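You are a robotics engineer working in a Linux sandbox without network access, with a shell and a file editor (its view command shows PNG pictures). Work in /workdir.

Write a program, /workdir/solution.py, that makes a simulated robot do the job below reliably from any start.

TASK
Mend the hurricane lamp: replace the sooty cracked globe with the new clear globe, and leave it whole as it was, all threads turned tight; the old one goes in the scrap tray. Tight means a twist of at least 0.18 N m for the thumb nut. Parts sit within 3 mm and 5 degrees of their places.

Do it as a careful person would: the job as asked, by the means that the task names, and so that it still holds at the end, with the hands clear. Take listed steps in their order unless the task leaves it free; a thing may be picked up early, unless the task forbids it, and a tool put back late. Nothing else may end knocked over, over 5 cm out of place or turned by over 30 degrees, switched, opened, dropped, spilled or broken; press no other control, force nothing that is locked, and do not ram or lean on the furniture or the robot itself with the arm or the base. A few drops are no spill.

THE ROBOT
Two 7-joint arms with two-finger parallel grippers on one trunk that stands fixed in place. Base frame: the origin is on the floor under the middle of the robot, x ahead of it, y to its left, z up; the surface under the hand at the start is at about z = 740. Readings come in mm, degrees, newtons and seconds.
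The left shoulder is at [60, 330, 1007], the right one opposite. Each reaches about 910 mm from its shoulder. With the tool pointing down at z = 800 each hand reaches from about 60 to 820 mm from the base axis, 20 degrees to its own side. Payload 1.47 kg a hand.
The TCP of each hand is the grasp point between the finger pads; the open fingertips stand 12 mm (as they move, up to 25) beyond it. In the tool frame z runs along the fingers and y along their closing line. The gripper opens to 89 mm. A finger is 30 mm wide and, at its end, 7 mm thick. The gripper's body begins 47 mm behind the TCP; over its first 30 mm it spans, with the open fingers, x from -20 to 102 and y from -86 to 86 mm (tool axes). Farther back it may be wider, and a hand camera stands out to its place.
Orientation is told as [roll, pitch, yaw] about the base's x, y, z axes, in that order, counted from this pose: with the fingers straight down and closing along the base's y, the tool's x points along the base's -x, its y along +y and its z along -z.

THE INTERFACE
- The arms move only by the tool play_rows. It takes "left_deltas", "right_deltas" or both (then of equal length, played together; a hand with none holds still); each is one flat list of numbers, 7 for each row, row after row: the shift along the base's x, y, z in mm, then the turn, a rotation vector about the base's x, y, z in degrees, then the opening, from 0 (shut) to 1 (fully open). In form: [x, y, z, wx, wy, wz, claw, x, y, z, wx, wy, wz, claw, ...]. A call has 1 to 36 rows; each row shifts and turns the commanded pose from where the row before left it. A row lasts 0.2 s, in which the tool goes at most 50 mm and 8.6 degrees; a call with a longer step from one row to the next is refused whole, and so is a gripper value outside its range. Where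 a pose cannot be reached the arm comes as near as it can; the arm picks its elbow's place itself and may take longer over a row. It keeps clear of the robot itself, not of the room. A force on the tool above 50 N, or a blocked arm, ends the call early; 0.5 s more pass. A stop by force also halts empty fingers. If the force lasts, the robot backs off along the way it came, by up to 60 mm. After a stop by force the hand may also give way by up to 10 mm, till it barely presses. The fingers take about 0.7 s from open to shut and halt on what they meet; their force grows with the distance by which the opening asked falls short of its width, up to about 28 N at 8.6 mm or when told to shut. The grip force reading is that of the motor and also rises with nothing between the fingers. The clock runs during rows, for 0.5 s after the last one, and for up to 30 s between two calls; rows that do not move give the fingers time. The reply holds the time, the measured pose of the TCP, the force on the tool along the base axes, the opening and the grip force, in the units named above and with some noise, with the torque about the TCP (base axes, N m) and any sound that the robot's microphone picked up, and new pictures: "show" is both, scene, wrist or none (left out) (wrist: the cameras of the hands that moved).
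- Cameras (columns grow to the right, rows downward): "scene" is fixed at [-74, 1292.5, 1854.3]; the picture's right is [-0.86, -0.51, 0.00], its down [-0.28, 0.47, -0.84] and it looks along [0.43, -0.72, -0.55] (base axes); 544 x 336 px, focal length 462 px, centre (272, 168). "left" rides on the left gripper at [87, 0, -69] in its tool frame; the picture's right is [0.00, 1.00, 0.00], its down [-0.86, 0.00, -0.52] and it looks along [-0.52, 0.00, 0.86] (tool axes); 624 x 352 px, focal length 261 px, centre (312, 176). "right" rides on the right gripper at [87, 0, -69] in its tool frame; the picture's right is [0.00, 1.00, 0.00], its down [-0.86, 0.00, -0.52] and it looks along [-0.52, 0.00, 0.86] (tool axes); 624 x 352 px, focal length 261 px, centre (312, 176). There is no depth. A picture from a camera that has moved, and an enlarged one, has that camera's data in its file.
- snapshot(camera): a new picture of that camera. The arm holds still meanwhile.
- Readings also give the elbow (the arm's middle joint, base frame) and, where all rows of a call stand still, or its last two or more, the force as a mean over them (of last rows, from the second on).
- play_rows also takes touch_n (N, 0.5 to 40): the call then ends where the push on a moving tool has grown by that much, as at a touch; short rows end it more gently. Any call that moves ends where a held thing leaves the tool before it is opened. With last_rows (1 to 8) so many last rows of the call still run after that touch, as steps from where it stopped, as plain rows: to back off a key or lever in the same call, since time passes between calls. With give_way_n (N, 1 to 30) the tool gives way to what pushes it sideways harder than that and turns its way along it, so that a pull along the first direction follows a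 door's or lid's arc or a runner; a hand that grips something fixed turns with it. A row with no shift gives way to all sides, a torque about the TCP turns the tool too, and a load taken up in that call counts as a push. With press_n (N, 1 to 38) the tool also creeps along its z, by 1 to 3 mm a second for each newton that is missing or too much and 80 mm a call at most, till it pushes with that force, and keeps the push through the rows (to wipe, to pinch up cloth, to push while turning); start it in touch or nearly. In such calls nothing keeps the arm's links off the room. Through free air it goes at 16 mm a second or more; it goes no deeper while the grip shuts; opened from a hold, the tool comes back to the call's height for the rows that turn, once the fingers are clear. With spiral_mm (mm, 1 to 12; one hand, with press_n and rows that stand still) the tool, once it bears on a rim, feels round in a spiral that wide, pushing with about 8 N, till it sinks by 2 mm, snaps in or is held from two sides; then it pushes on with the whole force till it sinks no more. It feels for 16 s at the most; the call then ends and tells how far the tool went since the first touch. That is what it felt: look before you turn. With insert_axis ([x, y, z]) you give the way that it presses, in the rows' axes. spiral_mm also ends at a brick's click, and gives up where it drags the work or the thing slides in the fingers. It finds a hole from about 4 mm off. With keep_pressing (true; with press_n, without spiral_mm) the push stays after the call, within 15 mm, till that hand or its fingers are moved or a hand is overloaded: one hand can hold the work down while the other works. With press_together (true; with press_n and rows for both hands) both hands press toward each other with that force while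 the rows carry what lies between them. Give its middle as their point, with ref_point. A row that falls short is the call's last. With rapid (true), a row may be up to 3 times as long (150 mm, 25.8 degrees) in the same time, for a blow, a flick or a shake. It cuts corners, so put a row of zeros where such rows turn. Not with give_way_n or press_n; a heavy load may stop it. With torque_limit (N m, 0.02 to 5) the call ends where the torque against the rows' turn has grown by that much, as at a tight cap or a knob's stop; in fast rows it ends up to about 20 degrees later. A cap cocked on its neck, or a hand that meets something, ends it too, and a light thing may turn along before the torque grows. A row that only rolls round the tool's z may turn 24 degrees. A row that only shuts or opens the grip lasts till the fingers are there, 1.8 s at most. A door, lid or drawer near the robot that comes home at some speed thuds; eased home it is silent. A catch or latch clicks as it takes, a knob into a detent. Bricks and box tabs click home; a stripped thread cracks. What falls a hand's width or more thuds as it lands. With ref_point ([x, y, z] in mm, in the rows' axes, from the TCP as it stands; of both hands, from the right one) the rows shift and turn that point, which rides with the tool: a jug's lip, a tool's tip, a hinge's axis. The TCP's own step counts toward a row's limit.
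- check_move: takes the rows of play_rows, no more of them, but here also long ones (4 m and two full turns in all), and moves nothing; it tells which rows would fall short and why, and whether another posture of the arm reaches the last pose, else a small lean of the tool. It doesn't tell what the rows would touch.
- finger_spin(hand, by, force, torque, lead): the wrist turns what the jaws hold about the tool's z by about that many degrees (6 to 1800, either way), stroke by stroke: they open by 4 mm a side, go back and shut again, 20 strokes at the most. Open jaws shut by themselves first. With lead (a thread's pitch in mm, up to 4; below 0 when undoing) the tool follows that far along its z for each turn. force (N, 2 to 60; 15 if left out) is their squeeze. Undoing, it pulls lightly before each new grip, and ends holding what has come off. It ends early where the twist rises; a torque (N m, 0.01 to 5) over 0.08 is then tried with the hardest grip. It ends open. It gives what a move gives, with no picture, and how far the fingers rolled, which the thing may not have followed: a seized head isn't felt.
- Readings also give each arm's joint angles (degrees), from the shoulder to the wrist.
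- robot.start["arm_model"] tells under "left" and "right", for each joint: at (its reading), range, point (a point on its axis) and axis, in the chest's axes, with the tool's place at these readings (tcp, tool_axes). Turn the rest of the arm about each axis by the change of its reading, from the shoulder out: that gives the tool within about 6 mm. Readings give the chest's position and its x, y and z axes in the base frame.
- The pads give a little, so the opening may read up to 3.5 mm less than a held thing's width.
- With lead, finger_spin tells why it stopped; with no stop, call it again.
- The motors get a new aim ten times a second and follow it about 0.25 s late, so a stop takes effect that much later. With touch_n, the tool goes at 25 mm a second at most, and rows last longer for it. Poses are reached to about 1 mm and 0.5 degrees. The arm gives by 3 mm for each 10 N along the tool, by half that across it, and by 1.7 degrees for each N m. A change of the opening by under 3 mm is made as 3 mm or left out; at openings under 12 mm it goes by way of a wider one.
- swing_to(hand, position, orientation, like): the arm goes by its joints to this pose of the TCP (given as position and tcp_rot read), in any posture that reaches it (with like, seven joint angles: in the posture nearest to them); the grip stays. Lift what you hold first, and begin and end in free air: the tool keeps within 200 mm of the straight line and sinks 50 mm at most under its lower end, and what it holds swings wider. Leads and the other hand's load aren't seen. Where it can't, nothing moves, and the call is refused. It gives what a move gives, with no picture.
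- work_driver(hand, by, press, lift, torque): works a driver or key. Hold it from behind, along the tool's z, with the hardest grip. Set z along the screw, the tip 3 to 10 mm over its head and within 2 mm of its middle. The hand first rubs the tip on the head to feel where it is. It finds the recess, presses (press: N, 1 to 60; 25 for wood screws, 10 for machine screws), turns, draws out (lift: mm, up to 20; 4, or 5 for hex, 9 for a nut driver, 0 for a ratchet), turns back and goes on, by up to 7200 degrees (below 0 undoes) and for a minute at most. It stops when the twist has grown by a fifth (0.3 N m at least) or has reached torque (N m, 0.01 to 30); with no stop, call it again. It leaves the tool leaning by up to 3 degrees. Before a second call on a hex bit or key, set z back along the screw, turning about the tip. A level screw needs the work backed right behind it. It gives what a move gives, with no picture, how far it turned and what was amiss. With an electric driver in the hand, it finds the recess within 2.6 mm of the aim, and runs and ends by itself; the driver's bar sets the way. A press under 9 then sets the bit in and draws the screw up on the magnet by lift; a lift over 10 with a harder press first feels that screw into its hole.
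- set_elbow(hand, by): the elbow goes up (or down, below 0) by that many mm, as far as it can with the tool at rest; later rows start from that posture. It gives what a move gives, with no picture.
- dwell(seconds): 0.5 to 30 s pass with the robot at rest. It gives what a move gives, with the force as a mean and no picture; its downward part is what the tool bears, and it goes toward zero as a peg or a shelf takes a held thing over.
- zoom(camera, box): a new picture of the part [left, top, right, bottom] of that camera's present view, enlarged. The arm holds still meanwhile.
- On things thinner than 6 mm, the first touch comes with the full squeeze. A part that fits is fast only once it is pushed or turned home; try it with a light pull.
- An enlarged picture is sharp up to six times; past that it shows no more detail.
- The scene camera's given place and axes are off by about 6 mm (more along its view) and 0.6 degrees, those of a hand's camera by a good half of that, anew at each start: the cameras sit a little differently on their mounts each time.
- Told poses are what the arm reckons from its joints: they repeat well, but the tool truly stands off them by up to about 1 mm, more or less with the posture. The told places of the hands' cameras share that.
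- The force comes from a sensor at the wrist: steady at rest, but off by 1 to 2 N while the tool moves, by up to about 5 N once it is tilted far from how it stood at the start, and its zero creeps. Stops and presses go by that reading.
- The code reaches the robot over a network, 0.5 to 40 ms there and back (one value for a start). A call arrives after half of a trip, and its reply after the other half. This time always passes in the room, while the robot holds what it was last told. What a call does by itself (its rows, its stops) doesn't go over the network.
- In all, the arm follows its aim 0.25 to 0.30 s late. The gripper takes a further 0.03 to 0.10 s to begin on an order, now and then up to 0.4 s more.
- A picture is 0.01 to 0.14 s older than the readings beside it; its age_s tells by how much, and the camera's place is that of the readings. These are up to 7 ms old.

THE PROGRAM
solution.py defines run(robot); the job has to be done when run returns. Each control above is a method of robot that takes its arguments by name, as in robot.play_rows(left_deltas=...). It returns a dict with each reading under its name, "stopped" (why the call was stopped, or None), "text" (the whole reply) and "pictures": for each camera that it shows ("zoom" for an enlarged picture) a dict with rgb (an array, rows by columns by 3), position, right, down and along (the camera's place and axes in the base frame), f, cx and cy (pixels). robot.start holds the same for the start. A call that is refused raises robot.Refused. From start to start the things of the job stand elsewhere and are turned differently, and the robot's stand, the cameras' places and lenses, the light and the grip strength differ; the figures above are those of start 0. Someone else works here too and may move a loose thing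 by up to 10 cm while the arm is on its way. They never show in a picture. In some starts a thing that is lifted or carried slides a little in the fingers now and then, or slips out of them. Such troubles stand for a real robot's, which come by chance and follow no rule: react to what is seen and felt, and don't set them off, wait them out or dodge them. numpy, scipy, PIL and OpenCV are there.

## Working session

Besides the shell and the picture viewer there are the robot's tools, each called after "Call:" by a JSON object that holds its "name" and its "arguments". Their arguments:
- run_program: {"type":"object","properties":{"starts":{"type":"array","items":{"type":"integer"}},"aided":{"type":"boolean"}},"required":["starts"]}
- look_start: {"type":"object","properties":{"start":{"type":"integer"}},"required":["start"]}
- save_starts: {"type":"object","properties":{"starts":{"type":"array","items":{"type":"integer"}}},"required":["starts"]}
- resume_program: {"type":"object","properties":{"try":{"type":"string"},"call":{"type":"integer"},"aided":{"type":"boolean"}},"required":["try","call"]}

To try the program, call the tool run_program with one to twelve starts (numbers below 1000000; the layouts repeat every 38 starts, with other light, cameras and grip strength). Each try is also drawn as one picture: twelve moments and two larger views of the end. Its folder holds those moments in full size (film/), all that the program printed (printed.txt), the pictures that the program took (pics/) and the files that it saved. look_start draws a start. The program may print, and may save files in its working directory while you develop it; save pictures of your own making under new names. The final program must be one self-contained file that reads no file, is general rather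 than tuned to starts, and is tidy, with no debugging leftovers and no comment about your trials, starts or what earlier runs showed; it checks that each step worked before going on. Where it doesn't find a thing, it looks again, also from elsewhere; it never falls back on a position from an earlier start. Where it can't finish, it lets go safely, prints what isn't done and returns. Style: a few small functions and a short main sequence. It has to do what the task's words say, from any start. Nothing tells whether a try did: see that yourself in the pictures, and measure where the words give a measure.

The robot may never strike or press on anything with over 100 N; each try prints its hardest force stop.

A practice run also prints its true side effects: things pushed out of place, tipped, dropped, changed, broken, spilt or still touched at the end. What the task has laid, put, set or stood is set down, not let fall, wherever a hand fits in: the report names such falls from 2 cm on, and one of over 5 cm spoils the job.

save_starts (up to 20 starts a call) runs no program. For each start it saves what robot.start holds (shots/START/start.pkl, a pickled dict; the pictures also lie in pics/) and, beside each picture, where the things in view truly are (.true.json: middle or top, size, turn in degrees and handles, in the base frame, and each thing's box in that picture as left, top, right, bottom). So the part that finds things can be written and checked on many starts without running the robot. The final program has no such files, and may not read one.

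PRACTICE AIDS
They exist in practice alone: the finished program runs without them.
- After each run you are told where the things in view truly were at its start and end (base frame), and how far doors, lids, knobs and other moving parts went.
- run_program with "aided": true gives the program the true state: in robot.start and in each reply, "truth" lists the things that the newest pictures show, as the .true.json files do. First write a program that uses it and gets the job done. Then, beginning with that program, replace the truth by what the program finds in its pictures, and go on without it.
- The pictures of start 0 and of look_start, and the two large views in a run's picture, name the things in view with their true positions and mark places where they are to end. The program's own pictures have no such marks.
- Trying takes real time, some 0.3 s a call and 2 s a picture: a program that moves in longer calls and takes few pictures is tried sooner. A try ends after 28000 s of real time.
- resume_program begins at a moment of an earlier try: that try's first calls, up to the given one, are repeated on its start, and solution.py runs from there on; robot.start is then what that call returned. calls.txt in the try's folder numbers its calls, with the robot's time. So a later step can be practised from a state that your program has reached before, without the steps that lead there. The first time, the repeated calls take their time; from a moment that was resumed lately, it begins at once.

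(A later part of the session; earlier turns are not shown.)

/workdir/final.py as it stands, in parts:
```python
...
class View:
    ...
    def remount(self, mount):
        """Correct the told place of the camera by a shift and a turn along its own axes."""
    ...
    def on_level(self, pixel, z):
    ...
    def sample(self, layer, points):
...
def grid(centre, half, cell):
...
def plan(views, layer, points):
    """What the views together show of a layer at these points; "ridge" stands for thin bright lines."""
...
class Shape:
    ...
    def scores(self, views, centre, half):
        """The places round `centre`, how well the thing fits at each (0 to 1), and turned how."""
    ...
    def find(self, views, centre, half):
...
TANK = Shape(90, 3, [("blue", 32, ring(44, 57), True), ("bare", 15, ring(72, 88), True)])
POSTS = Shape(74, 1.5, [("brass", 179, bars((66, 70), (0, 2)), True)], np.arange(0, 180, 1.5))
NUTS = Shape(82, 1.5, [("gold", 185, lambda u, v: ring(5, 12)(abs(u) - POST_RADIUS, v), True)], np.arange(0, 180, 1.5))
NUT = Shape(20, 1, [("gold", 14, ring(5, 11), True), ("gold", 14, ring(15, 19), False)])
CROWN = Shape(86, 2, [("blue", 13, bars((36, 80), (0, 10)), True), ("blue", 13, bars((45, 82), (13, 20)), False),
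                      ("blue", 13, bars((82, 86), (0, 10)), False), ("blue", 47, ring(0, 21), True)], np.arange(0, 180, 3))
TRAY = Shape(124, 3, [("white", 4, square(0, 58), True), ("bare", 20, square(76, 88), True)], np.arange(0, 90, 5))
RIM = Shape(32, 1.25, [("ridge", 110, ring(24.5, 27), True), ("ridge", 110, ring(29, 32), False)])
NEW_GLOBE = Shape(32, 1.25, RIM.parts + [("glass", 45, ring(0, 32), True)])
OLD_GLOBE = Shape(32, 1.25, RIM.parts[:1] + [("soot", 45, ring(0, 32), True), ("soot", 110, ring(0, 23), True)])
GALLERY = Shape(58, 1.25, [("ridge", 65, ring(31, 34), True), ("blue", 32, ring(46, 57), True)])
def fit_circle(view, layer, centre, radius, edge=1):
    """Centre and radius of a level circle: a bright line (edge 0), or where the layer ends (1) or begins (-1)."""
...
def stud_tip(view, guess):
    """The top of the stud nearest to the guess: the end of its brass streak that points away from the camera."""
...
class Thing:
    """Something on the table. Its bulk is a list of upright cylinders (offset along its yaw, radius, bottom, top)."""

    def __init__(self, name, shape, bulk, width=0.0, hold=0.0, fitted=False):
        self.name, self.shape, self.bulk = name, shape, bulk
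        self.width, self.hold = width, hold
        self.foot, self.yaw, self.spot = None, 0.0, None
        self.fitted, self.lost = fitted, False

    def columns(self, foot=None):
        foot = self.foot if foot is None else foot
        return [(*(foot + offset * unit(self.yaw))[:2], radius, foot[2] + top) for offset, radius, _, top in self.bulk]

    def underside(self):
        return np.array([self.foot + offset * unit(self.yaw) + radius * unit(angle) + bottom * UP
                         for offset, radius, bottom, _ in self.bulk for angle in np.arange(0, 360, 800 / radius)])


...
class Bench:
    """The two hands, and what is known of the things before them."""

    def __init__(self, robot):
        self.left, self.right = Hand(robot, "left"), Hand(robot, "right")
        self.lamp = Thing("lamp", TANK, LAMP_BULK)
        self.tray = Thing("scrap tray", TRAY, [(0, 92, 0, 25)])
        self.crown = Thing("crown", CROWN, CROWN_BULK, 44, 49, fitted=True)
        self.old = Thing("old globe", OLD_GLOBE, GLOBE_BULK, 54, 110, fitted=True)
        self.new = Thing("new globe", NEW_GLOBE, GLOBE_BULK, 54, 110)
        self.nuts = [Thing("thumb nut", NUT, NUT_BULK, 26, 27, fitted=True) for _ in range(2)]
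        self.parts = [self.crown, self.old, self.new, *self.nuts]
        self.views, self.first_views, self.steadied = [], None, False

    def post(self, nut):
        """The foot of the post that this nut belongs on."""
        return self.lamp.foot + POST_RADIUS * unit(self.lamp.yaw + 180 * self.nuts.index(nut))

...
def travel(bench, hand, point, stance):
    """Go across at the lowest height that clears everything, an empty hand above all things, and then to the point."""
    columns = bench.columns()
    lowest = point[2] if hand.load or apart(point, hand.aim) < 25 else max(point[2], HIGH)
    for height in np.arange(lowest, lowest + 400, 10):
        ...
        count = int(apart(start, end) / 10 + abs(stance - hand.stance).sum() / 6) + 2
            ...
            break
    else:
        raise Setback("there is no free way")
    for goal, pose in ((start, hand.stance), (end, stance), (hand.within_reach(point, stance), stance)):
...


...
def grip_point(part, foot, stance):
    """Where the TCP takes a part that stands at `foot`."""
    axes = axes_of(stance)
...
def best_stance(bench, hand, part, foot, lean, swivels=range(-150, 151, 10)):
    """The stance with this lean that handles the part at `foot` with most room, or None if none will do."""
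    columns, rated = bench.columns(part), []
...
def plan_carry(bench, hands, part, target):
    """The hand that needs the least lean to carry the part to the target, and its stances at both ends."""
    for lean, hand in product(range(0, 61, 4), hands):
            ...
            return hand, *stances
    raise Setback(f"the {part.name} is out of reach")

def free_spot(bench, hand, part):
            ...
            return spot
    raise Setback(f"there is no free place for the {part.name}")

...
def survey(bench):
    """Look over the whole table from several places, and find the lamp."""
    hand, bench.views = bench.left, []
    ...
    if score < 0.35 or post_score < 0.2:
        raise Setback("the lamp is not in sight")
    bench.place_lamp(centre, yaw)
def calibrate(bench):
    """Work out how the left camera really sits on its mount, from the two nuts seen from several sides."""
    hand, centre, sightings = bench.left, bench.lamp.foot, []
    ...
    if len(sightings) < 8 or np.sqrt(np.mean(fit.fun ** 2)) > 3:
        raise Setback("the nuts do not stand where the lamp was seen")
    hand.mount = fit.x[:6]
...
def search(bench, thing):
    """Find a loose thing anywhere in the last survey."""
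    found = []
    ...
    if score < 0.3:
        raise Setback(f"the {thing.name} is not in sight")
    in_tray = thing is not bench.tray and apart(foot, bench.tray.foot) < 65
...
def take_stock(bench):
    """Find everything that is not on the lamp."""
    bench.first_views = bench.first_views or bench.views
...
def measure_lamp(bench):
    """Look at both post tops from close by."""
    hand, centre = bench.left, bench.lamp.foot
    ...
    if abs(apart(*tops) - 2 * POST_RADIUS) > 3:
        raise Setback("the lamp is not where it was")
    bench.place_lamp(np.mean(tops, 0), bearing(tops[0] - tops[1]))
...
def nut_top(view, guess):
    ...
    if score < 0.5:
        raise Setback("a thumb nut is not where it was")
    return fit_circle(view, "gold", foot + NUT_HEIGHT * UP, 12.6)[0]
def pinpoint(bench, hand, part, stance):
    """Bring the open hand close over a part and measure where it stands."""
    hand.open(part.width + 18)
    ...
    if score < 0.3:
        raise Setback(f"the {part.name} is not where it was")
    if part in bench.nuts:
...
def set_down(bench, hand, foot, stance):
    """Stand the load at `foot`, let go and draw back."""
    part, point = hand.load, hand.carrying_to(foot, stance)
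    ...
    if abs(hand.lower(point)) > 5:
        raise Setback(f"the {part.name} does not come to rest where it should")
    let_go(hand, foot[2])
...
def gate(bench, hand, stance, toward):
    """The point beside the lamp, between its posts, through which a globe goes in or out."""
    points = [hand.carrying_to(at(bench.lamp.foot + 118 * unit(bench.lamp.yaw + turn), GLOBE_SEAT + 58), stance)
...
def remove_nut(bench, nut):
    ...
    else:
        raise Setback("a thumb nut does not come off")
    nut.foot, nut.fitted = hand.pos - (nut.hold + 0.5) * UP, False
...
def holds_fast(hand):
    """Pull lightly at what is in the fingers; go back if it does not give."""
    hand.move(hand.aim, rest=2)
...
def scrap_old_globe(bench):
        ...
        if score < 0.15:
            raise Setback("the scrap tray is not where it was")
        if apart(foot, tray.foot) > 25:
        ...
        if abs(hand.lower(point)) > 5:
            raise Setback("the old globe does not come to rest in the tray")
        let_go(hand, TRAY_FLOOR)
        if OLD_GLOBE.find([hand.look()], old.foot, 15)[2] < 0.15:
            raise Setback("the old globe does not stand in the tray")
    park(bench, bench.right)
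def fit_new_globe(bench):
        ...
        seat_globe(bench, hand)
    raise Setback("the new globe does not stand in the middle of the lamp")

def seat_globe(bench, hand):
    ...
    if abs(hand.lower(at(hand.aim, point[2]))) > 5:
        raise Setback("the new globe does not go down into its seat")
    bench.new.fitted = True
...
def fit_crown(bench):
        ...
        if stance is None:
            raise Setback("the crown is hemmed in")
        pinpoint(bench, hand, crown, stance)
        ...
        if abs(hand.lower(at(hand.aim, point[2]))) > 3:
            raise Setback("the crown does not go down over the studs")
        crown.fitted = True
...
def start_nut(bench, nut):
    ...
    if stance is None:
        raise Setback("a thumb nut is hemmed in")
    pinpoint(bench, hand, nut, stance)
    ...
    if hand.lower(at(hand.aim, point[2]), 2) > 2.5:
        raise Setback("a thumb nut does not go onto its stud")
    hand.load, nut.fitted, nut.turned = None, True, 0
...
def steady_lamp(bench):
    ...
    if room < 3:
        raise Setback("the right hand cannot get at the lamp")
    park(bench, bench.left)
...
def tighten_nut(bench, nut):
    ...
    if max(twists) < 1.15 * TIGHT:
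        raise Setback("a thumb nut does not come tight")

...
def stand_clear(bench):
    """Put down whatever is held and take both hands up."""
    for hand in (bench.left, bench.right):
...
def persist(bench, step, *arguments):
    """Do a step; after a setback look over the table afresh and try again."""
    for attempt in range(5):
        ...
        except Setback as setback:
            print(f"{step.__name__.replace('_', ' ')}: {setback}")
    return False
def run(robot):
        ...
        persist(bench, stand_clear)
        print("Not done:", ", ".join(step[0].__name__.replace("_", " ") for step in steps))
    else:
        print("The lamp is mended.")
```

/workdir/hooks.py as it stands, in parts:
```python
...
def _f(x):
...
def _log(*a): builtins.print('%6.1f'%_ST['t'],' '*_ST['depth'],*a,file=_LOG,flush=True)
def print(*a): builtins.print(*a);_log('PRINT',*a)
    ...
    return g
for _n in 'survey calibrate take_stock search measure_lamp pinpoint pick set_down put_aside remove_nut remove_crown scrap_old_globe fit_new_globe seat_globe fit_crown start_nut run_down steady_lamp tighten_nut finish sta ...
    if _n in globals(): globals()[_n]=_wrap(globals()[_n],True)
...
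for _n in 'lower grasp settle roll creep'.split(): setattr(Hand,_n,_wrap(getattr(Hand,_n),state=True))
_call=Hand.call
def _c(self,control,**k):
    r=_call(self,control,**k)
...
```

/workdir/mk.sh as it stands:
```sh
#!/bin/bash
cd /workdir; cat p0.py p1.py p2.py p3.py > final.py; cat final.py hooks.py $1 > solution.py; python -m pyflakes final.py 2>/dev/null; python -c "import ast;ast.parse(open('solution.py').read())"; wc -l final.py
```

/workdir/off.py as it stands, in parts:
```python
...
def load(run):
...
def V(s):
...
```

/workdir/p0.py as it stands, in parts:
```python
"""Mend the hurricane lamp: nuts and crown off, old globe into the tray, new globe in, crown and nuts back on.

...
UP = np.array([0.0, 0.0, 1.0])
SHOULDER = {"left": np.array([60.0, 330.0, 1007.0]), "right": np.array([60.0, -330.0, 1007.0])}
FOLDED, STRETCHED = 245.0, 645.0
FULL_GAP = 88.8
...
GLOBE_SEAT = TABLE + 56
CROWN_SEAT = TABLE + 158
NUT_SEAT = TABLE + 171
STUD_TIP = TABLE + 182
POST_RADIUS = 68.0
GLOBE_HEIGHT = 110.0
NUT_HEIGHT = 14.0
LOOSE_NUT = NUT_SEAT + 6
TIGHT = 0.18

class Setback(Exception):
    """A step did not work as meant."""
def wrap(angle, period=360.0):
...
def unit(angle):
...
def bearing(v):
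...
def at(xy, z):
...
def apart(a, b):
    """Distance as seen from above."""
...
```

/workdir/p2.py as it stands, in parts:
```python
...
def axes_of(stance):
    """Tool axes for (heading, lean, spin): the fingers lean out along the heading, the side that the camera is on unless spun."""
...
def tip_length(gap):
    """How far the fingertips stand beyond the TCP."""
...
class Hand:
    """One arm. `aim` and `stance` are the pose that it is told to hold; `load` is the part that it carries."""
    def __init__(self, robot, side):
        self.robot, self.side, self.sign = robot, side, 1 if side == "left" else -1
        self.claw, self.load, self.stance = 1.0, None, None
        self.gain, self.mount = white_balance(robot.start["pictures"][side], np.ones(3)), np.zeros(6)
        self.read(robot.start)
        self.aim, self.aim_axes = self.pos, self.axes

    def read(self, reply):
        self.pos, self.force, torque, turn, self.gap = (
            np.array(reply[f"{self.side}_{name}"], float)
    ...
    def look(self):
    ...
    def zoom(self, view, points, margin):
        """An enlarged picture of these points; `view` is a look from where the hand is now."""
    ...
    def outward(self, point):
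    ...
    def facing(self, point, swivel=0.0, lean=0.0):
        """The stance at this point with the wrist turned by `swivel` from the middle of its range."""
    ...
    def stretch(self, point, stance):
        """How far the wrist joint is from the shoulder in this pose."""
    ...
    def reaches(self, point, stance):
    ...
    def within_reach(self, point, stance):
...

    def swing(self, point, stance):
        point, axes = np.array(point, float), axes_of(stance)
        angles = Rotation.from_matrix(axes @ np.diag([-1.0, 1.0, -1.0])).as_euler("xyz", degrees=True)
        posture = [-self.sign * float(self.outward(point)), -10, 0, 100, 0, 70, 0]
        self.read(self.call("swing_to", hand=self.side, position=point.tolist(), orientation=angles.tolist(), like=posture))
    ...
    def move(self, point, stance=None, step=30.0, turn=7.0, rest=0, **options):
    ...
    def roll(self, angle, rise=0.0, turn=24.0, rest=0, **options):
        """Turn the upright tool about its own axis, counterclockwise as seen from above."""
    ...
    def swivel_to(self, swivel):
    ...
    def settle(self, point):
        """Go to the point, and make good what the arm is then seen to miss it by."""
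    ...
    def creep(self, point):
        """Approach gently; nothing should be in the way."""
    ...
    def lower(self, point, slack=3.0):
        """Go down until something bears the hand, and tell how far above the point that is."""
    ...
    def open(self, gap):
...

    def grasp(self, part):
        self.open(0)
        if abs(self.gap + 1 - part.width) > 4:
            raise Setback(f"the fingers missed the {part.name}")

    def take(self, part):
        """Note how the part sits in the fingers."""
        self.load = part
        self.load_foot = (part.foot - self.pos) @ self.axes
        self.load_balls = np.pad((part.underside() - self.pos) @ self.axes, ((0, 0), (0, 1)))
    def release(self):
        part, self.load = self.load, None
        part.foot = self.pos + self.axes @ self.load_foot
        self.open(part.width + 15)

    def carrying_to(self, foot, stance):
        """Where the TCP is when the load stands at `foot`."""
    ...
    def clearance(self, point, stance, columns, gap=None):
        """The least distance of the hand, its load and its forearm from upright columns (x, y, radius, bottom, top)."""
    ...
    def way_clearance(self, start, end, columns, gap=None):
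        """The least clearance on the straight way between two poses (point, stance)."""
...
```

```bash
cd /workdir && python - <<'E'
s=open('p2.py').read()
def rep(a,b):
    global s
    assert s.count(a)==1,a
    s=s.replace(a,b)
rep('''    def swing(self, point, stance):
        point, axes''','''    def swing(self, point, stance, wrist=(0, 70, 0)):
        """Go by the joints, elbow up, with the wrist's joints near the given angles."""
        point, axes''')
rep("posture = [-self.sign * float(self.outward(point)), -10, 0, 100, 0, 70, 0]","posture = [-self.sign * float(self.outward(point)), 10, 0, 100, *wrist]")
rep('''    def grasp(self, part):
        self.open(0)
''','''    def grasp(self, part):
        self.idle_force, self.idle_twist = self.force, self.twist
        self.open(0)
''')
rep('''        self.aim, self.aim_axes = self.pos, self.axes

''','''        self.aim, self.aim_axes = self.pos, self.axes
        self.idle_force, self.idle_twist = self.force, self.twist

''')
rep('''        self.claw, self.load, self.stance = 1.0, None, None
''','''        self.claw, self.stance = 1.0, None
        self.load = self.load_foot = self.load_balls = None
''')
open('p2.py','w').write(s)
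s=open('p0.py').read()
rep("LOOSE_NUT = NUT_SEAT + 6\n","THREAD_TURNS, PITCH = 6, 1.0\n")
open('p0.py','w').write(s)
E
cat > p3.py <<'E'

# ---------------------------------------------------------------- the things

class Thing:
    """Something on the table. Its bulk is a list of upright cylinders (offset along its yaw, radius, bottom, top).

    The fingers take it across its `width`, with the TCP `hold` over its foot. `undone` counts a nut's turns off its seat.
    """

    def __init__(self, name, shape, bulk, width=0.0, hold=0.0, fitted=False):
        self.name, self.shape, self.bulk = name, shape, bulk
        self.width, self.hold = width, hold
        self.foot, self.yaw, self.undone = None, 0.0, 0.0
        self.fitted, self.lost = fitted, False

    def columns(self):
        return [(*(self.foot + offset * unit(self.yaw))[:2], radius, self.foot[2] + bottom, self.foot[2] + top)
                for offset, radius, bottom, top in self.bulk]

    def underside(self):
        return np.array([self.foot + offset * unit(self.yaw) + radius * unit(angle) + bottom * UP
                         for offset, radius, bottom, _ in self.bulk for angle in np.arange(0, 360, 800 / radius)])


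LAMP_BULK = [(0, 64, 0, 22), (0, 52, 22, 32), (0, 36, 32, 66), (0, 16, 66, 105), (68, 7, 30, 182), (-68, 7, 30, 182)]
CROWN_BULK = [(0, 34, 0, 30), (0, 23, 30, 72)] + [(offset, 13, 8, 13) for offset in (-68, -46, 46, 68)]
GLOBE_BULK = [(0, 28, 0, 110), (0, 39, 22, 80)]
NUT_BULK = [(0, 13, 0, 14)]

LOOKOUTS = [((430, 330, 1200), 15), ((520, 300, 1200), 40), ((500, 0, 1200), 40), ((420, 20, 1200), 15)]
PARKING = {"left": np.array([360.0, 500.0, 1100.0]), "right": np.array([360.0, -480.0, 1100.0])}
WORKTOP, WORKTOP_SIZE = np.array([560.0, 170.0, TABLE]), 520
HIGH = TABLE + 275


class Bench:
    """The two hands, and what is known of the things before them."""

    def __init__(self, robot):
        self.left, self.right = Hand(robot, "left"), Hand(robot, "right")
        self.lamp = Thing("lamp", TANK, LAMP_BULK, 15)
        self.tray = Thing("scrap tray", TRAY, [(0, 92, 0, 25)])
        self.crown = Thing("crown", CROWN, CROWN_BULK, 44, 49, fitted=True)
        self.old = Thing("old globe", OLD_GLOBE, GLOBE_BULK, 54, 110, fitted=True)
        self.new = Thing("new globe", NEW_GLOBE, GLOBE_BULK, 54, 110)
        self.nuts = [Thing("thumb nut", NUT, NUT_BULK, 26, 27, fitted=True) for _ in range(2)]
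        self.parts = [self.crown, self.old, self.new, *self.nuts]
        self.views, self.first_views = [], []
        self.bad_spots, self.way_back = [], []

    def post(self, nut):
        """The foot of the post that this nut belongs on."""
        return self.lamp.foot + POST_RADIUS * unit(self.lamp.yaw + 180 * self.nuts.index(nut))

    def seat(self, part):
        if part in self.nuts:
            return at(self.post(part), NUT_SEAT + PITCH * np.clip(part.undone, 0, THREAD_TURNS))
        return at(self.lamp.foot, CROWN_SEAT if part is self.crown else GLOBE_SEAT)

    def place_lamp(self, centre, yaw):
        self.lamp.foot, self.lamp.yaw = at(centre, TABLE), self.lamp.yaw + wrap(yaw - self.lamp.yaw, 180)
        for part in self.parts:
            if part.fitted:
                part.foot, part.yaw = self.seat(part), self.lamp.yaw

    def post_shape(self):
        return NUTS if all(nut.fitted for nut in self.nuts) else POSTS

    def columns(self, *but):
        things = [self.lamp, self.tray, *self.parts]
        but = [*but, self.left.load, self.right.load]
        return np.array([c for thing in things if thing.foot is not None and thing not in but for c in thing.columns()])


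# ---------------------------------------------------------------- getting about

def travel(bench, hand, point, stance):
    """Rise, go across at the lowest height that clears everything (an empty hand above all things), and sink."""
    columns, here, there = bench.columns(), (hand.aim, hand.stance), (hand.within_reach(point, stance), stance)
    margins = [min(8, hand.clearance(*here, columns) - 2), 9, min(8, hand.clearance(*there, columns) - 2)]
    lowest = point[2] if hand.load or apart(point, hand.aim) < 25 else max(point[2], HIGH)
    for height in np.arange(lowest, lowest + 300, 10):
        poses = [here, *((hand.within_reach(at(p, height), s), s) for p, s in (here, there)), there]
        if all(hand.way_clearance(a, b, columns) > margin for a, b, margin in zip(poses, poses[1:], margins)):
            break
    else:
        raise Setback("there is no free way")
    for goal, pose in poses[1:]:
        if np.linalg.norm(goal - hand.aim) + abs(pose - hand.stance).sum() > 1:
            hand.move(goal, pose, step=18 if hand.load else 35)


def park(bench, hand):
    point = PARKING[hand.side]
    if np.linalg.norm(hand.aim - point) > 5 or hand.stance is None:
        if hand.stance is not None and hand.stance[2] == 0:
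            travel(bench, hand, point, hand.facing(point))
        hand.swing(point, hand.facing(point))


def grip_point(part, foot, stance):
    """Where the TCP takes a part that stands at `foot`."""
    axes = axes_of(stance)
    if part.bulk is GLOBE_BULK:
        return foot + part.hold * UP - 6 * axes[:, 2]
    tip, lean = tip_length(part.width), np.radians(stance[1])
    touch = axes @ [-min(10, stance[1] / 2), 0, tip - 6]
    return at(foot - touch, foot[2] + part.hold - tip + tip * np.cos(lean) + 15 * np.sin(lean))


def best_stance(bench, hand, part, foot, lean, swivels=range(-150, 151, 10)):
    """The stance with this lean that handles the part at `foot` with most room, or None if none will do."""
    columns, rated = bench.columns(part), []
    for swivel in swivels:
        stance = hand.facing(foot, swivel, lean)
        point = grip_point(part, foot, stance)
        if hand.reaches(point, stance) and hand.reaches(point + (60 if part.bulk is GLOBE_BULK else 15) * UP, stance):
            room = hand.clearance(point, stance, columns, part.width + 18)
            if room > 4:
                rated.append((min(room, 25) - abs(swivel) / 15, stance))
    return max(rated, key=lambda pair: pair[0])[1] if rated else None


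def plan_carry(bench, hands, part, target):
    """The hand that needs the least lean to carry the part to the target, and its stances at both ends."""
    for lean, hand in product(range(0, 61, 4), hands):
        stances = [best_stance(bench, hand, part, foot, lean) for foot in (part.foot, target)]
        if all(stance is not None for stance in stances):
            return hand, *stances
    raise Setback(f"the {part.name} is out of reach")


def free_spot(bench, hand, part):
    """A bare place on the table near the lamp, handy for this hand, and the stance to set the part down there."""
    points = grid(WORKTOP, WORKTOP_SIZE, 2)
    bare = np.max([view.sample("bare", points) * view.sample("seen", points) for view in bench.views], 0)
    room = 2 * ndimage.distance_transform_edt(ndimage.gaussian_filter(bare, 1) > 0.4)[::5, ::5]
    points, columns = points[::5, ::5], bench.columns(part)
    for x, y, radius, *_ in [*columns, *bench.bad_spots]:
        room = np.minimum(room, apart(points, (x, y)) - radius - 15)
    size = max(abs(offset) + radius for offset, radius, _, _ in part.bulk)
    span = apart(points, SHOULDER[hand.side])
    fit = (room > size + 25) & (span > 350) & (span < 640) & (apart(points, bench.lamp.foot) > 150)
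    cost = apart(points, bench.lamp.foot) - 2 * np.minimum(room - size, 70) + 0.2 * span
    for spot in points[fit][np.argsort(cost[fit])][:300]:
        stance = best_stance(bench, hand, part, spot, hand.stance[1])
        if stance is not None and hand.clearance(grip_point(part, spot, stance), stance, columns, 60) > 20:
            return spot, stance
    raise Setback(f"there is no free place for the {part.name}")


# ---------------------------------------------------------------- finding things

def survey(bench):
    """Look over the whole table from several places, and find the lamp."""
    hand, views = bench.left, []
    park(bench, bench.right)
    if hand.stance is not None:
        park(bench, hand)
    hand.swing(LOOKOUTS[0][0], (0, LOOKOUTS[0][1], 0))
    hand.open(FULL_GAP)
    for point, lean in LOOKOUTS:
        hand.move(np.array(point, float), (0, lean, 0))
        views.append(hand.look())
    bench.views = views
    centre, _, score = TANK.find(views, WORKTOP, WORKTOP_SIZE)
    centre, yaw, post_score = bench.post_shape().find(views, centre, 15)
    if score < 0.35 or post_score < 0.2:
        raise Setback("the lamp is not in sight")
    bench.place_lamp(centre, yaw)


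def calibrate(bench):
    """Work out how the left camera really sits on its mount, from the two nuts seen from several sides."""
    hand, centre, sightings = bench.left, bench.lamp.foot, []
    near = min((bench.post(nut) for nut in bench.nuts), key=lambda post: apart(post, SHOULDER["left"]))
    side_on = wrap(bench.lamp.yaw + 90 - hand.outward(centre), 180)
    hand.open(40)
    for point, height, swivel in [(centre, 330, side_on), (centre, 275, side_on), (near, 275, 125),
                                  (near, 240, 125), (near, 240, 0), (near, 240, -125), (near, 275, -125)]:
        travel(bench, hand, at(point, TABLE + height), hand.facing(point, swivel))
        view = hand.look()
        for side, nut in zip((1, -1), bench.nuts):
            foot, _, score = NUT.find([view], bench.seat(nut), 20)
            if score > 0.8:
                top, _ = fit_circle(view, "gold", foot + NUT_HEIGHT * UP, 12.6)
                sightings.append((view, side, view.pixel(top), 0.0015 * np.linalg.norm(top - view.origin)))
        if not sightings:
            raise Setback("the lamp is not where it was")

    def misfit(guess):
        errors = [guess[:3] / 4, guess[3:6] / 0.35]
        for view, side, pixel, spread in sightings:
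            view.remount(guess[:6])
            seen = view.on_level(pixel, NUT_SEAT + NUT_HEIGHT) - side * POST_RADIUS * unit(guess[8])
            errors.append((seen[:2] - guess[6:8]) / spread)
        return np.concatenate(errors)

    fit = least_squares(misfit, [*hand.mount, *centre[:2], bench.lamp.yaw], loss="soft_l1")
    if len(sightings) < 8 or np.sqrt(np.mean(fit.fun ** 2)) > 3:
        raise Setback("the nuts do not stand where the lamp was seen")
    hand.mount = fit.x[:6]
    for view in bench.views:
        view.remount(hand.mount)
    bench.place_lamp(fit.x[6:8], fit.x[8])


def search(bench, thing):
    """Find a loose thing anywhere in the last survey."""
    found = []
    for z in (TABLE, TRAY_FLOOR) if thing in bench.parts else (TABLE,):
        points, score, yaw = thing.shape.scores(bench.views, at(WORKTOP, z), WORKTOP_SIZE)
        if thing in bench.nuts:
            before = NUT.scores(bench.first_views, at(WORKTOP, z), WORKTOP_SIZE)[1]
            score *= ndimage.maximum_filter(before, 15) < 0.15
            other = next(nut for nut in bench.nuts if nut is not thing)
            score *= (apart(points, bench.lamp.foot) > 70) & (other.lost | (apart(points, other.foot) > 15))
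        best = np.unravel_index(score.argmax(), score.shape)
        found.append((score[best], points[best], yaw[best]))
    score, foot, yaw = max(found, key=lambda entry: entry[0])
    if score < 0.3:
        raise Setback(f"the {thing.name} is not in sight")
    in_tray = thing is not bench.tray and apart(foot, bench.tray.foot) < 65
    thing.foot, thing.yaw = at(foot, TRAY_FLOOR if in_tray else TABLE), thing.yaw + wrap(yaw - thing.yaw, 180)
    thing.fitted = thing.lost = False


def still_on_lamp(bench, part):
    seat = bench.seat(part)
    if part in bench.nuts:
        return NUT.find(bench.views, seat, 6)[2] > 0.5
    if part is bench.crown:
        return plan(bench.views, "blue", grid(seat + 47 * UP, 12, 3)).mean() > 0.75
    return RIM.find(bench.views, seat, 8)[2] > 0.45


def take_stock(bench):
    """Find everything that is not on the lamp."""
    bench.first_views = bench.first_views or bench.views
    search(bench, bench.tray)
    for part in sorted(bench.parts, key=lambda p: p.lost):
        if part.lost and still_on_lamp(bench, part):
            part.foot, part.fitted, part.lost = bench.seat(part), True, False
        elif not part.fitted:
            search(bench, part)


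def measure_lamp(bench):
    """Look at both post tops from close by."""
    hand, centre = bench.left, bench.lamp.foot
    travel(bench, hand, at(centre, HIGH), hand.facing(centre, wrap(bench.lamp.yaw + 90 - hand.outward(centre), 180)))
    view = hand.zoom(hand.look(), [at(bench.post(nut), STUD_TIP) for nut in bench.nuts], 35)
    bench.place_lamp(*bench.post_shape().find([view], centre, 12)[:2])
    tops = [nut_top(view, nut.foot) if nut.fitted else stud_tip(view, bench.post(nut)) for nut in bench.nuts]
    if abs(apart(*tops) - 2 * POST_RADIUS) > 3:
        raise Setback("the lamp is not where it was")
    bench.place_lamp(np.mean(tops, 0), bearing(tops[0] - tops[1]))
    return view


def nut_top(view, guess):
    foot, _, score = NUT.find([view], guess, 18)
    if score < 0.5:
        raise Setback("a thumb nut is not where it was")
    return fit_circle(view, "gold", foot + NUT_HEIGHT * UP, 12.6)[0]


def pinpoint(bench, hand, part, stance):
    """Bring the open hand close over a part and measure where it stands."""
    hand.open(part.width + 18)
    rise = 35 if part in bench.nuts else 70 if part is bench.crown else 50
    travel(bench, hand, grip_point(part, part.foot, stance) - rise * axes_of(stance)[:, 2], stance)
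    view = hand.look()
    shape = RIM if part.fitted and part.bulk is GLOBE_BULK else part.shape
    foot, yaw, score = shape.find([view], part.foot, 12)
    if score < 0.3:
        raise Setback(f"the {part.name} is not where it was")
    if part in bench.nuts:
        foot = nut_top(hand.zoom(view, foot + NUT_HEIGHT * UP, 30), foot)
    elif part is bench.crown:
        part.yaw += wrap(yaw - part.yaw, 180)
        holes = [foot + side * POST_RADIUS * unit(part.yaw) + 13 * UP for side in (1, -1)]
        view = hand.zoom(view, holes, 15)
        holes = [fit_circle(view, "light", hole, 3.9, edge=-1)[0] for hole in holes]
        foot, part.yaw = np.mean(holes, 0), part.yaw + wrap(bearing(holes[0] - holes[1]) - part.yaw)
    elif hand is bench.left:
        rim = foot + GLOBE_HEIGHT * UP
        foot = fit_circle(hand.zoom(view, rim, 35), "light", rim, 25.7, edge=0)[0]
    else:
        return
    part.foot = at(foot, part.foot[2])


# ---------------------------------------------------------------- handling

def pick(bench, hand, part, stance, lift):
    hand.open(part.width + 18)
    point = grip_point(part, part.foot, stance)
    hand.move(hand.within_reach(point - 32 * axes_of(stance)[:, 2], stance), stance, step=15)
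    hand.creep(point)
    hand.grasp(part)
    hand.take(part)
    part.fitted = False
    hand.move(hand.aim + lift * UP, step=8)


def set_down(bench, hand, foot, stance):
    """Stand the load at `foot`, let go and draw back."""
    part, point = hand.load, hand.carrying_to(foot, stance)
    travel(bench, hand, point + 12 * UP, stance)
    if abs(hand.lower(point)) > 5:
        raise Setback(f"the {part.name} does not come to rest where it should")
    let_go(hand, foot[2])


def let_go(hand, level):
    part = hand.load
    hand.release()
    part.foot[2] = level
    hand.move(hand.within_reach(hand.aim - 55 * hand.axes[:, 2], hand.stance), step=15)


def put_aside(bench, hand):
    spot, stance = free_spot(bench, hand, hand.load)
    bench.bad_spots.append((*spot[:2], 0))
    set_down(bench, hand, spot, stance)
    bench.bad_spots.pop()


def gate(bench, hand, stance, toward):
    """The point beside the lamp, between its posts, through which a globe goes in or out."""
    columns = bench.columns()
    points = [hand.carrying_to(at(bench.lamp.foot + span * unit(bench.lamp.yaw + turn), GLOBE_SEAT + 58), stance)
              for span, turn in product((118, 95, 70), (90, -90))]
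    points = [hand.within_reach(p, stance) for p in points]
    return min(points, key=lambda p: apart(p, toward) - 10 * min(hand.clearance(p, stance, columns), 12))


def post_grips(bench, nuts):
    """Ways (firmness, point, stance) for the right hand to hold a post while these nuts are turned.

    Another post than theirs holds the lamp best; their own holds it better at its bend than higher up, where it is round.
    """
    hand = bench.right
    for owner in bench.nuts:
        post = bench.post(owner)
        for height, swivel, lean in product((85, 110, 135), (-60, -50, -40, -30, -20, 20, 30, 40, 50, 60), range(45, 86, 10)):
            stance = np.array([hand.outward(post) + swivel, lean, 180])
            yield 0 if owner in nuts else 2, at(post, TABLE + height) - 10 * axes_of(stance)[:, 2], stance
        swivel = wrap(bearing(bench.lamp.foot - post) - hand.outward(post))
        if len(nuts) == 1 and abs(swivel) < 70:
            stance = np.array([hand.outward(post) + swivel, 48, 180])
            yield 1, at(post + 16 * unit(stance[0]), TABLE + 42.5) - tip_length(14) * axes_of(stance)[:, 2], stance


def hold_lamp(bench, nuts):
    """Take a post in the right hand, so that the lamp stands still while these nuts are turned."""
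    hand, columns, rated = bench.right, bench.columns(), []
    left_hand = [(*bench.post(nut)[:2], radius, NUT_SEAT + bottom, 1500) for nut in nuts for radius, bottom in ((42, 0), (110, 70))]
    crowd = np.vstack([columns, left_hand, (0, 0, 2000, 0, TABLE - 5)])
    for firmness, point, stance in post_grips(bench, nuts):
        back = point - 70 * axes_of(stance)[:, 2]
        way = [at(back, HIGH + 35), back, point]
        if all(hand.reaches(p, stance) for p in way) and hand.clearance(point, stance, crowd, 32) > 2:
            room = min(hand.way_clearance((way[0], stance), (back, stance), columns, 32),
                       hand.way_clearance((back, stance), (point, stance), crowd, 32))
            ease = min(STRETCHED - hand.stretch(point, stance), 30) / 15 - abs(stance[0] - hand.outward(point)) / 40
            rated.append((10 * firmness + min(room, 7) + ease if room > 2.5 else -np.inf, way, stance))
    rating, way, stance = max(rated, key=lambda entry: entry[0], default=(-np.inf, None, None))
    if rating == -np.inf:
        raise Setback("the right hand cannot get at the lamp")
    park(bench, bench.left)
    side = 1 if stance[0] > hand.outward(way[2]) else -1
    hand.open(32)
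    hand.swing(way[0], stance, wrist=(110 * side, 30, 60 * side))
    bench.way_back = way[:1]
    hand.move(way[1], step=20)
    bench.way_back = way[:2]
    hand.creep(way[2])
    hand.grasp(bench.lamp)


def free_lamp(bench):
    hand = bench.right
    if bench.way_back:
        park(bench, bench.left)
        hand.open(32)
    while bench.way_back:
        hand.move(bench.way_back.pop(), step=15)
    park(bench, hand)


# ---------------------------------------------------------------- the nuts

def close_on_nut(bench, nut, swivel):
    """Put the open left fingers round a nut on the lamp."""
    hand = bench.left
    pinpoint(bench, hand, nut, hand.facing(nut.foot))
    hand.swivel_to(swivel)
    hand.settle(nut.foot + (nut.hold + 16) * UP)
    hand.creep(at(hand.aim, nut.foot[2] + nut.hold))
    hand.grasp(nut)


def regrip(bench, nut, swivel):
    hand = bench.left
    nut.foot[2] = bench.seat(nut)[2]
    hand.open(36)
    hand.swivel_to(swivel)
    hand.settle(nut.foot + nut.hold * UP)
    hand.grasp(nut)


def turn_nut(hand, nut, angle, **options):
    """One stroke that follows the thread; False if the twist ended it."""
    before = hand.stance[0]
    free = hand.roll(angle, PITCH * angle / 360 - 0.3 * (abs(angle) > 90), **options)
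    nut.undone += (hand.stance[0] - before) / 360
    return free


def leave_nut(hand):
    hand.open(40)
    hand.move(hand.within_reach(hand.aim + 45 * UP, hand.stance), step=15)


def holds_fast(hand):
    """Pull lightly at what is in the fingers; go back if it does not give."""
    start = hand.aim
    hand.move(at(start, hand.pos[2] + 3), step=1.5, rest=3)
    fast = hand.force[2] - hand.idle_force[2] < -1.5
    if fast:
        hand.move(start, step=1.5)
    return fast


def loosen_nuts(bench):
    hand = bench.left
    measure_lamp(bench)
    hold_lamp(bench, bench.nuts)
    for nut in bench.nuts:
        if not nut.undone:
            close_on_nut(bench, nut, -60)
            turn_nut(hand, nut, 120, turn=10)
            leave_nut(hand)
    free_lamp(bench)


def remove_nut(bench, nut):
    hand = bench.left
    if not nut.fitted:
        return
    close_on_nut(bench, nut, -160)
    for _ in range(14):
        turn_nut(hand, nut, 320)
        if nut.undone > THREAD_TURNS + 0.5 and not holds_fast(hand):
            break
        regrip(bench, nut, -160)
    else:
        raise Setback("a thumb nut does not come off")
    nut.foot, nut.fitted, nut.undone = hand.pos - (nut.hold + 0.5) * UP, False, THREAD_TURNS
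    hand.take(nut)
    hand.move(hand.within_reach(hand.aim + 14 * UP, hand.stance), step=4)
    put_aside(bench, hand)


def start_nut(bench, nut):
    """Set a nut on its stud and give it its first turns."""
    hand = bench.left
    remove_nut(bench, nut)
    stance = best_stance(bench, hand, nut, nut.foot, 0)
    if stance is None:
        raise Setback("a thumb nut is hemmed in")
    pinpoint(bench, hand, nut, stance)
    pick(bench, hand, nut, stance, 12)
    seat = bench.seat(nut)
    travel(bench, hand, seat + (nut.hold + 28) * UP, hand.facing(seat, 150))
    top = hand.pos + hand.axes @ hand.load_foot + NUT_HEIGHT * UP
    view = hand.zoom(hand.look(), [top, at(seat, STUD_TIP)], 18)
    tip = fit_circle(view, "light", stud_tip(view, seat), 2.0)[0]
    hole = fit_circle(view, "light", top, 3.7, edge=-1)[0]
    point = at(tip - (hole - hand.pos), seat[2] + nut.hold)
    hand.settle(point + 10 * UP)
    if hand.lower(at(hand.aim, point[2]), 2) > 2.5:
        raise Setback("a thumb nut does not go onto its stud")
    hand.load, nut.fitted, nut.foot = None, True, at(tip, seat[2])
    hand.move(hand.aim, press_n=3, rest=1)
    turn_nut(hand, nut, -300, torque_limit=0.15)
    regrip(bench, nut, 150)
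    turn_nut(hand, nut, -300, torque_limit=0.15)
    if not holds_fast(hand):
        nut.foot, nut.fitted, nut.undone = hand.pos - nut.hold * UP, False, THREAD_TURNS
        hand.take(nut)
        raise Setback("a thumb nut has not caught its thread")
    leave_nut(hand)


def tighten_nut(bench, nut):
    """Run a nut down to its seat, then turn it on in short steps until well past the twist that counts as tight."""
    hand = bench.left
    measure_lamp(bench)
    hold_lamp(bench, [nut])
    close_on_nut(bench, nut, 150)
    for _ in range(10):
        if not turn_nut(hand, nut, -300, turn=24 if nut.undone > 1.5 else 8, torque_limit=0.1) and nut.undone < 1.5:
            break
        regrip(bench, nut, 150)
    else:
        raise Setback("a thumb nut does not run down")
    regrip(bench, nut, 70)
    twists = []
    for _ in range(35):
        hand.roll(-4, rest=1)
        twist = hand.twist - hand.idle_twist
        if twists or (twist > TIGHT and hand.gap < NUT_FLATS + 0.7):
            twists.append(twist)
        if len(twists) == 5:
            break
    leave_nut(hand)
    free_lamp(bench)
    if max(twists, default=0) < 1.2 * TIGHT:
        raise Setback("a thumb nut does not come tight")


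# ---------------------------------------------------------------- crown and globes

def remove_crown(bench):
    hand, crown = bench.left, bench.crown
    if crown.fitted:
        measure_lamp(bench)
        stance = hand.facing(crown.foot, wrap(crown.yaw - hand.outward(crown.foot), 180))
        hand.open(crown.width + 18)
        travel(bench, hand, at(crown.foot, HIGH), stance)
        pick(bench, hand, crown, stance, 26)
        put_aside(bench, hand)


def fit_crown(bench):
    hand, crown, lamp = bench.left, bench.crown, bench.lamp
    remove_crown(bench)
    measure_lamp(bench)
    swivel = wrap(crown.yaw - hand.outward(crown.foot), 180)
    stance = best_stance(bench, hand, crown, crown.foot, 0, [s for s in (swivel, swivel - 180, swivel + 180) if abs(s) < 160])
    if stance is None:
        raise Setback("the crown is hemmed in")
    pinpoint(bench, hand, crown, stance)
    stance[0] += wrap(crown.yaw - stance[0], 180)
    pick(bench, hand, crown, stance, 12)
    stance = hand.facing(lamp.foot, wrap(lamp.yaw - hand.outward(lamp.foot), 180))
    point = hand.carrying_to(bench.seat(crown), stance)
    travel(bench, hand, point + 30 * UP, stance)
    hand.settle(point + 22 * UP)
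    if abs(hand.lower(at(hand.aim, point[2]))) > 3:
        raise Setback("the crown does not go down over the studs")
    crown.fitted = True
    let_go(hand, CROWN_SEAT)
    measure_lamp(bench)


def scrap_old_globe(bench):
    old, tray = bench.old, bench.tray
    if old.fitted or apart(old.foot, tray.foot) > 45:
        hand, start, end = plan_carry(bench, [bench.left, bench.right], old, at(tray.foot, TRAY_FLOOR))
        if hand is bench.right:
            pinpoint(bench, bench.left, old, plan_carry(bench, [bench.left], old, old.foot)[1])
            park(bench, bench.left)
        pinpoint(bench, hand, old, start)
        from_lamp = old.fitted
        pick(bench, hand, old, start, 58 if from_lamp else 12)
        if from_lamp:
            hand.move(gate(bench, hand, start, tray.foot), step=15)
        travel(bench, hand, hand.carrying_to(at(tray.foot, TABLE + 36), end), end)
        foot, _, score = TRAY.find([hand.look()], tray.foot, 130)
        if score < 0.15:
            raise Setback("the scrap tray is not where it was")
        if apart(foot, tray.foot) > 25:
            tray.foot = foot
            travel(bench, hand, hand.carrying_to(at(tray.foot, TABLE + 36), end), end)
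        point = hand.carrying_to(at(tray.foot, TRAY_FLOOR), end)
        hand.move(point + 12 * UP, step=8)
        if abs(hand.lower(point)) > 5:
            raise Setback("the old globe does not come to rest in the tray")
        let_go(hand, TRAY_FLOOR)
        if OLD_GLOBE.find([hand.look()], old.foot, 15)[2] < 0.15:
            raise Setback("the old globe does not stand in the tray")
    park(bench, bench.right)


def fit_new_globe(bench):
    hand, new, lamp = bench.left, bench.new, bench.lamp
    if not new.fitted:
        measure_lamp(bench)
        _, start, end = plan_carry(bench, [hand], new, bench.seat(new))
        pinpoint(bench, hand, new, start)
        pick(bench, hand, new, start, 12)
        travel(bench, hand, gate(bench, hand, end, new.foot), end)
        hand.move(hand.carrying_to(bench.seat(new) + 58 * UP, end), step=15)
        if GALLERY.find([hand.look()], lamp.foot, 6)[2] < 0.3:
            raise Setback("the lamp is not where it was")
        seat_globe(bench, hand)
    for _ in range(3):
        view = measure_lamp(bench)
        foot = RIM.find([view], bench.seat(new), 8)[0]
        rim, _ = fit_circle(view, "light", foot + GLOBE_HEIGHT * UP, 25.7, edge=0)
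        if apart(rim, lamp.foot) < 1.5:
            return
        new.foot = at(rim, GLOBE_SEAT)
        stance = plan_carry(bench, [hand], new, new.foot)[1]
        travel(bench, hand, at(lamp.foot, HIGH), stance)
        pick(bench, hand, new, stance, 5)
        seat_globe(bench, hand)
    raise Setback("the new globe does not stand in the middle of the lamp")


def seat_globe(bench, hand):
    point = hand.carrying_to(bench.seat(bench.new), hand.stance)
    hand.settle(at(point, min(hand.aim[2], point[2] + 20)))
    if abs(hand.lower(at(hand.aim, point[2]))) > 5:
        raise Setback("the new globe does not go down into its seat")
    bench.new.fitted = True
    let_go(hand, GLOBE_SEAT)


# ---------------------------------------------------------------- the job

def get_bearings(bench):
    calibrate(bench)
    take_stock(bench)


def finish(bench):
    measure_lamp(bench)
    park(bench, bench.left)


def stand_clear(bench):
    """Put down whatever is held and take both hands up."""
    for hand in (bench.left, bench.right):
        if hand.load:
            hand.move(hand.within_reach(hand.aim + 25 * UP, hand.stance), step=8)
            put_aside(bench, hand)
        elif hand.stance is not None and hand.stance[2] == 0:
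            hand.open(max(40, hand.gap + 10))
            hand.move(hand.within_reach(at(hand.aim, max(hand.aim[2], HIGH)), hand.stance), step=15)
    free_lamp(bench)


def persist(bench, step, *arguments):
    """Do a step; after a setback look over the table afresh and try again."""
    for attempt in range(5):
        try:
            if attempt or not bench.views:
                stand_clear(bench)
                survey(bench)
                if step is not get_bearings:
                    take_stock(bench)
            step(bench, *arguments)
            return True
        except Setback as setback:
            print(f"{step.__name__.replace('_', ' ')}: {setback}")
    return False


def run(robot):
    bench = Bench(robot)
    steps = [(get_bearings,), (loosen_nuts,), *((remove_nut, nut) for nut in bench.nuts), (remove_crown,),
             (scrap_old_globe,), (fit_new_globe,), (fit_crown,), *((start_nut, nut) for nut in bench.nuts),
             *((tighten_nut, nut) for nut in bench.nuts), (finish,)]
    while steps and persist(bench, *steps[0]):
        steps.pop(0)
    if steps:
        persist(bench, stand_clear)
        print("Not done:", ", ".join(step[0].__name__.replace("_", " ") for step in steps))
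    else:
        print("The lamp is mended.")
E
python - <<'E'
s=open('p0.py').read()
s=s.replace("NUT_HEIGHT = 14.0\n","NUT_HEIGHT, NUT_FLATS = 14.0, 24.0\n")
open('p0.py','w').write(s)
s=open('p2.py').read()
def rep(a,b):
    global s
    assert s.count(a)==1,a
    s=s.replace(a,b)
rep('''        self.load = part
        self.load_foot''','''        self.load, self.load_yaw = part, part.yaw - self.stance[0]
        self.load_foot''')
rep("self.load = self.load_foot = self.load_balls = None","self.load = self.load_foot = self.load_yaw = self.load_balls = None")
rep("part.foot = self.pos + self.axes @ self.load_foot\n","part.foot, part.yaw = self.pos + self.axes @ self.load_foot, self.stance[0] + self.load_yaw\n")
open('p2.py','w').write(s)
s=open('hooks.py').read()
rep("start_nut run_down steady_lamp tighten_nut","start_nut loosen_nuts hold_lamp free_lamp tighten_nut")
rep("_call=Hand.call\n","""_play=Hand.play
def _p(self,rows,point,stance,**k):
    try: return _play(self,rows,point,stance,**k)
    except Setback as e: _log('! play call',_ST.get('n'),self.side,e,'to',_f(point),_f(stance),'pos',_f(self.pos),'F',_f(self.force),'gap',self.gap,'J',_ST.get(self.side));raise
Hand.play=_p
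_call=Hand.call
""")
open('hooks.py','w').write(s)
E
./mk.sh; cat > t.py <<'E'
from off import *
for run in ('016_start38',):
    S=load(run)
    for i,s in enumerate(S):
        if s['tag']=='start_nut' and s['zoom']:
            v=V(s);top=s['pos']-13*UP
            for a in (("light",top,3.7,-1),("gold",top,12.6,1),("gold",top,3.7,-1)):
                try: c,r=fit_circle(v,*a);print(i,a[0],((c-s['pos'])@s['axes']).round(2),round(r,2))
                except Setback as e: print(i,e)
E
python t.py
```

```text
1093 final.py
40 light [-0.61  0.49 13.  ] 3.87
40 an outline is not clear in the picture
40 gold [-0.59  0.48 13.  ] 3.85
48 light [-0.79  0.54 13.  ] 3.87
48 an outline is not clear in the picture
48 gold [-0.77  0.54 13.  ] 3.86
52 light [-1.36  0.49 13.  ] 3.91
52 an outline is not clear in the picture
52 gold [-1.34  0.48 13.  ] 3.9
```

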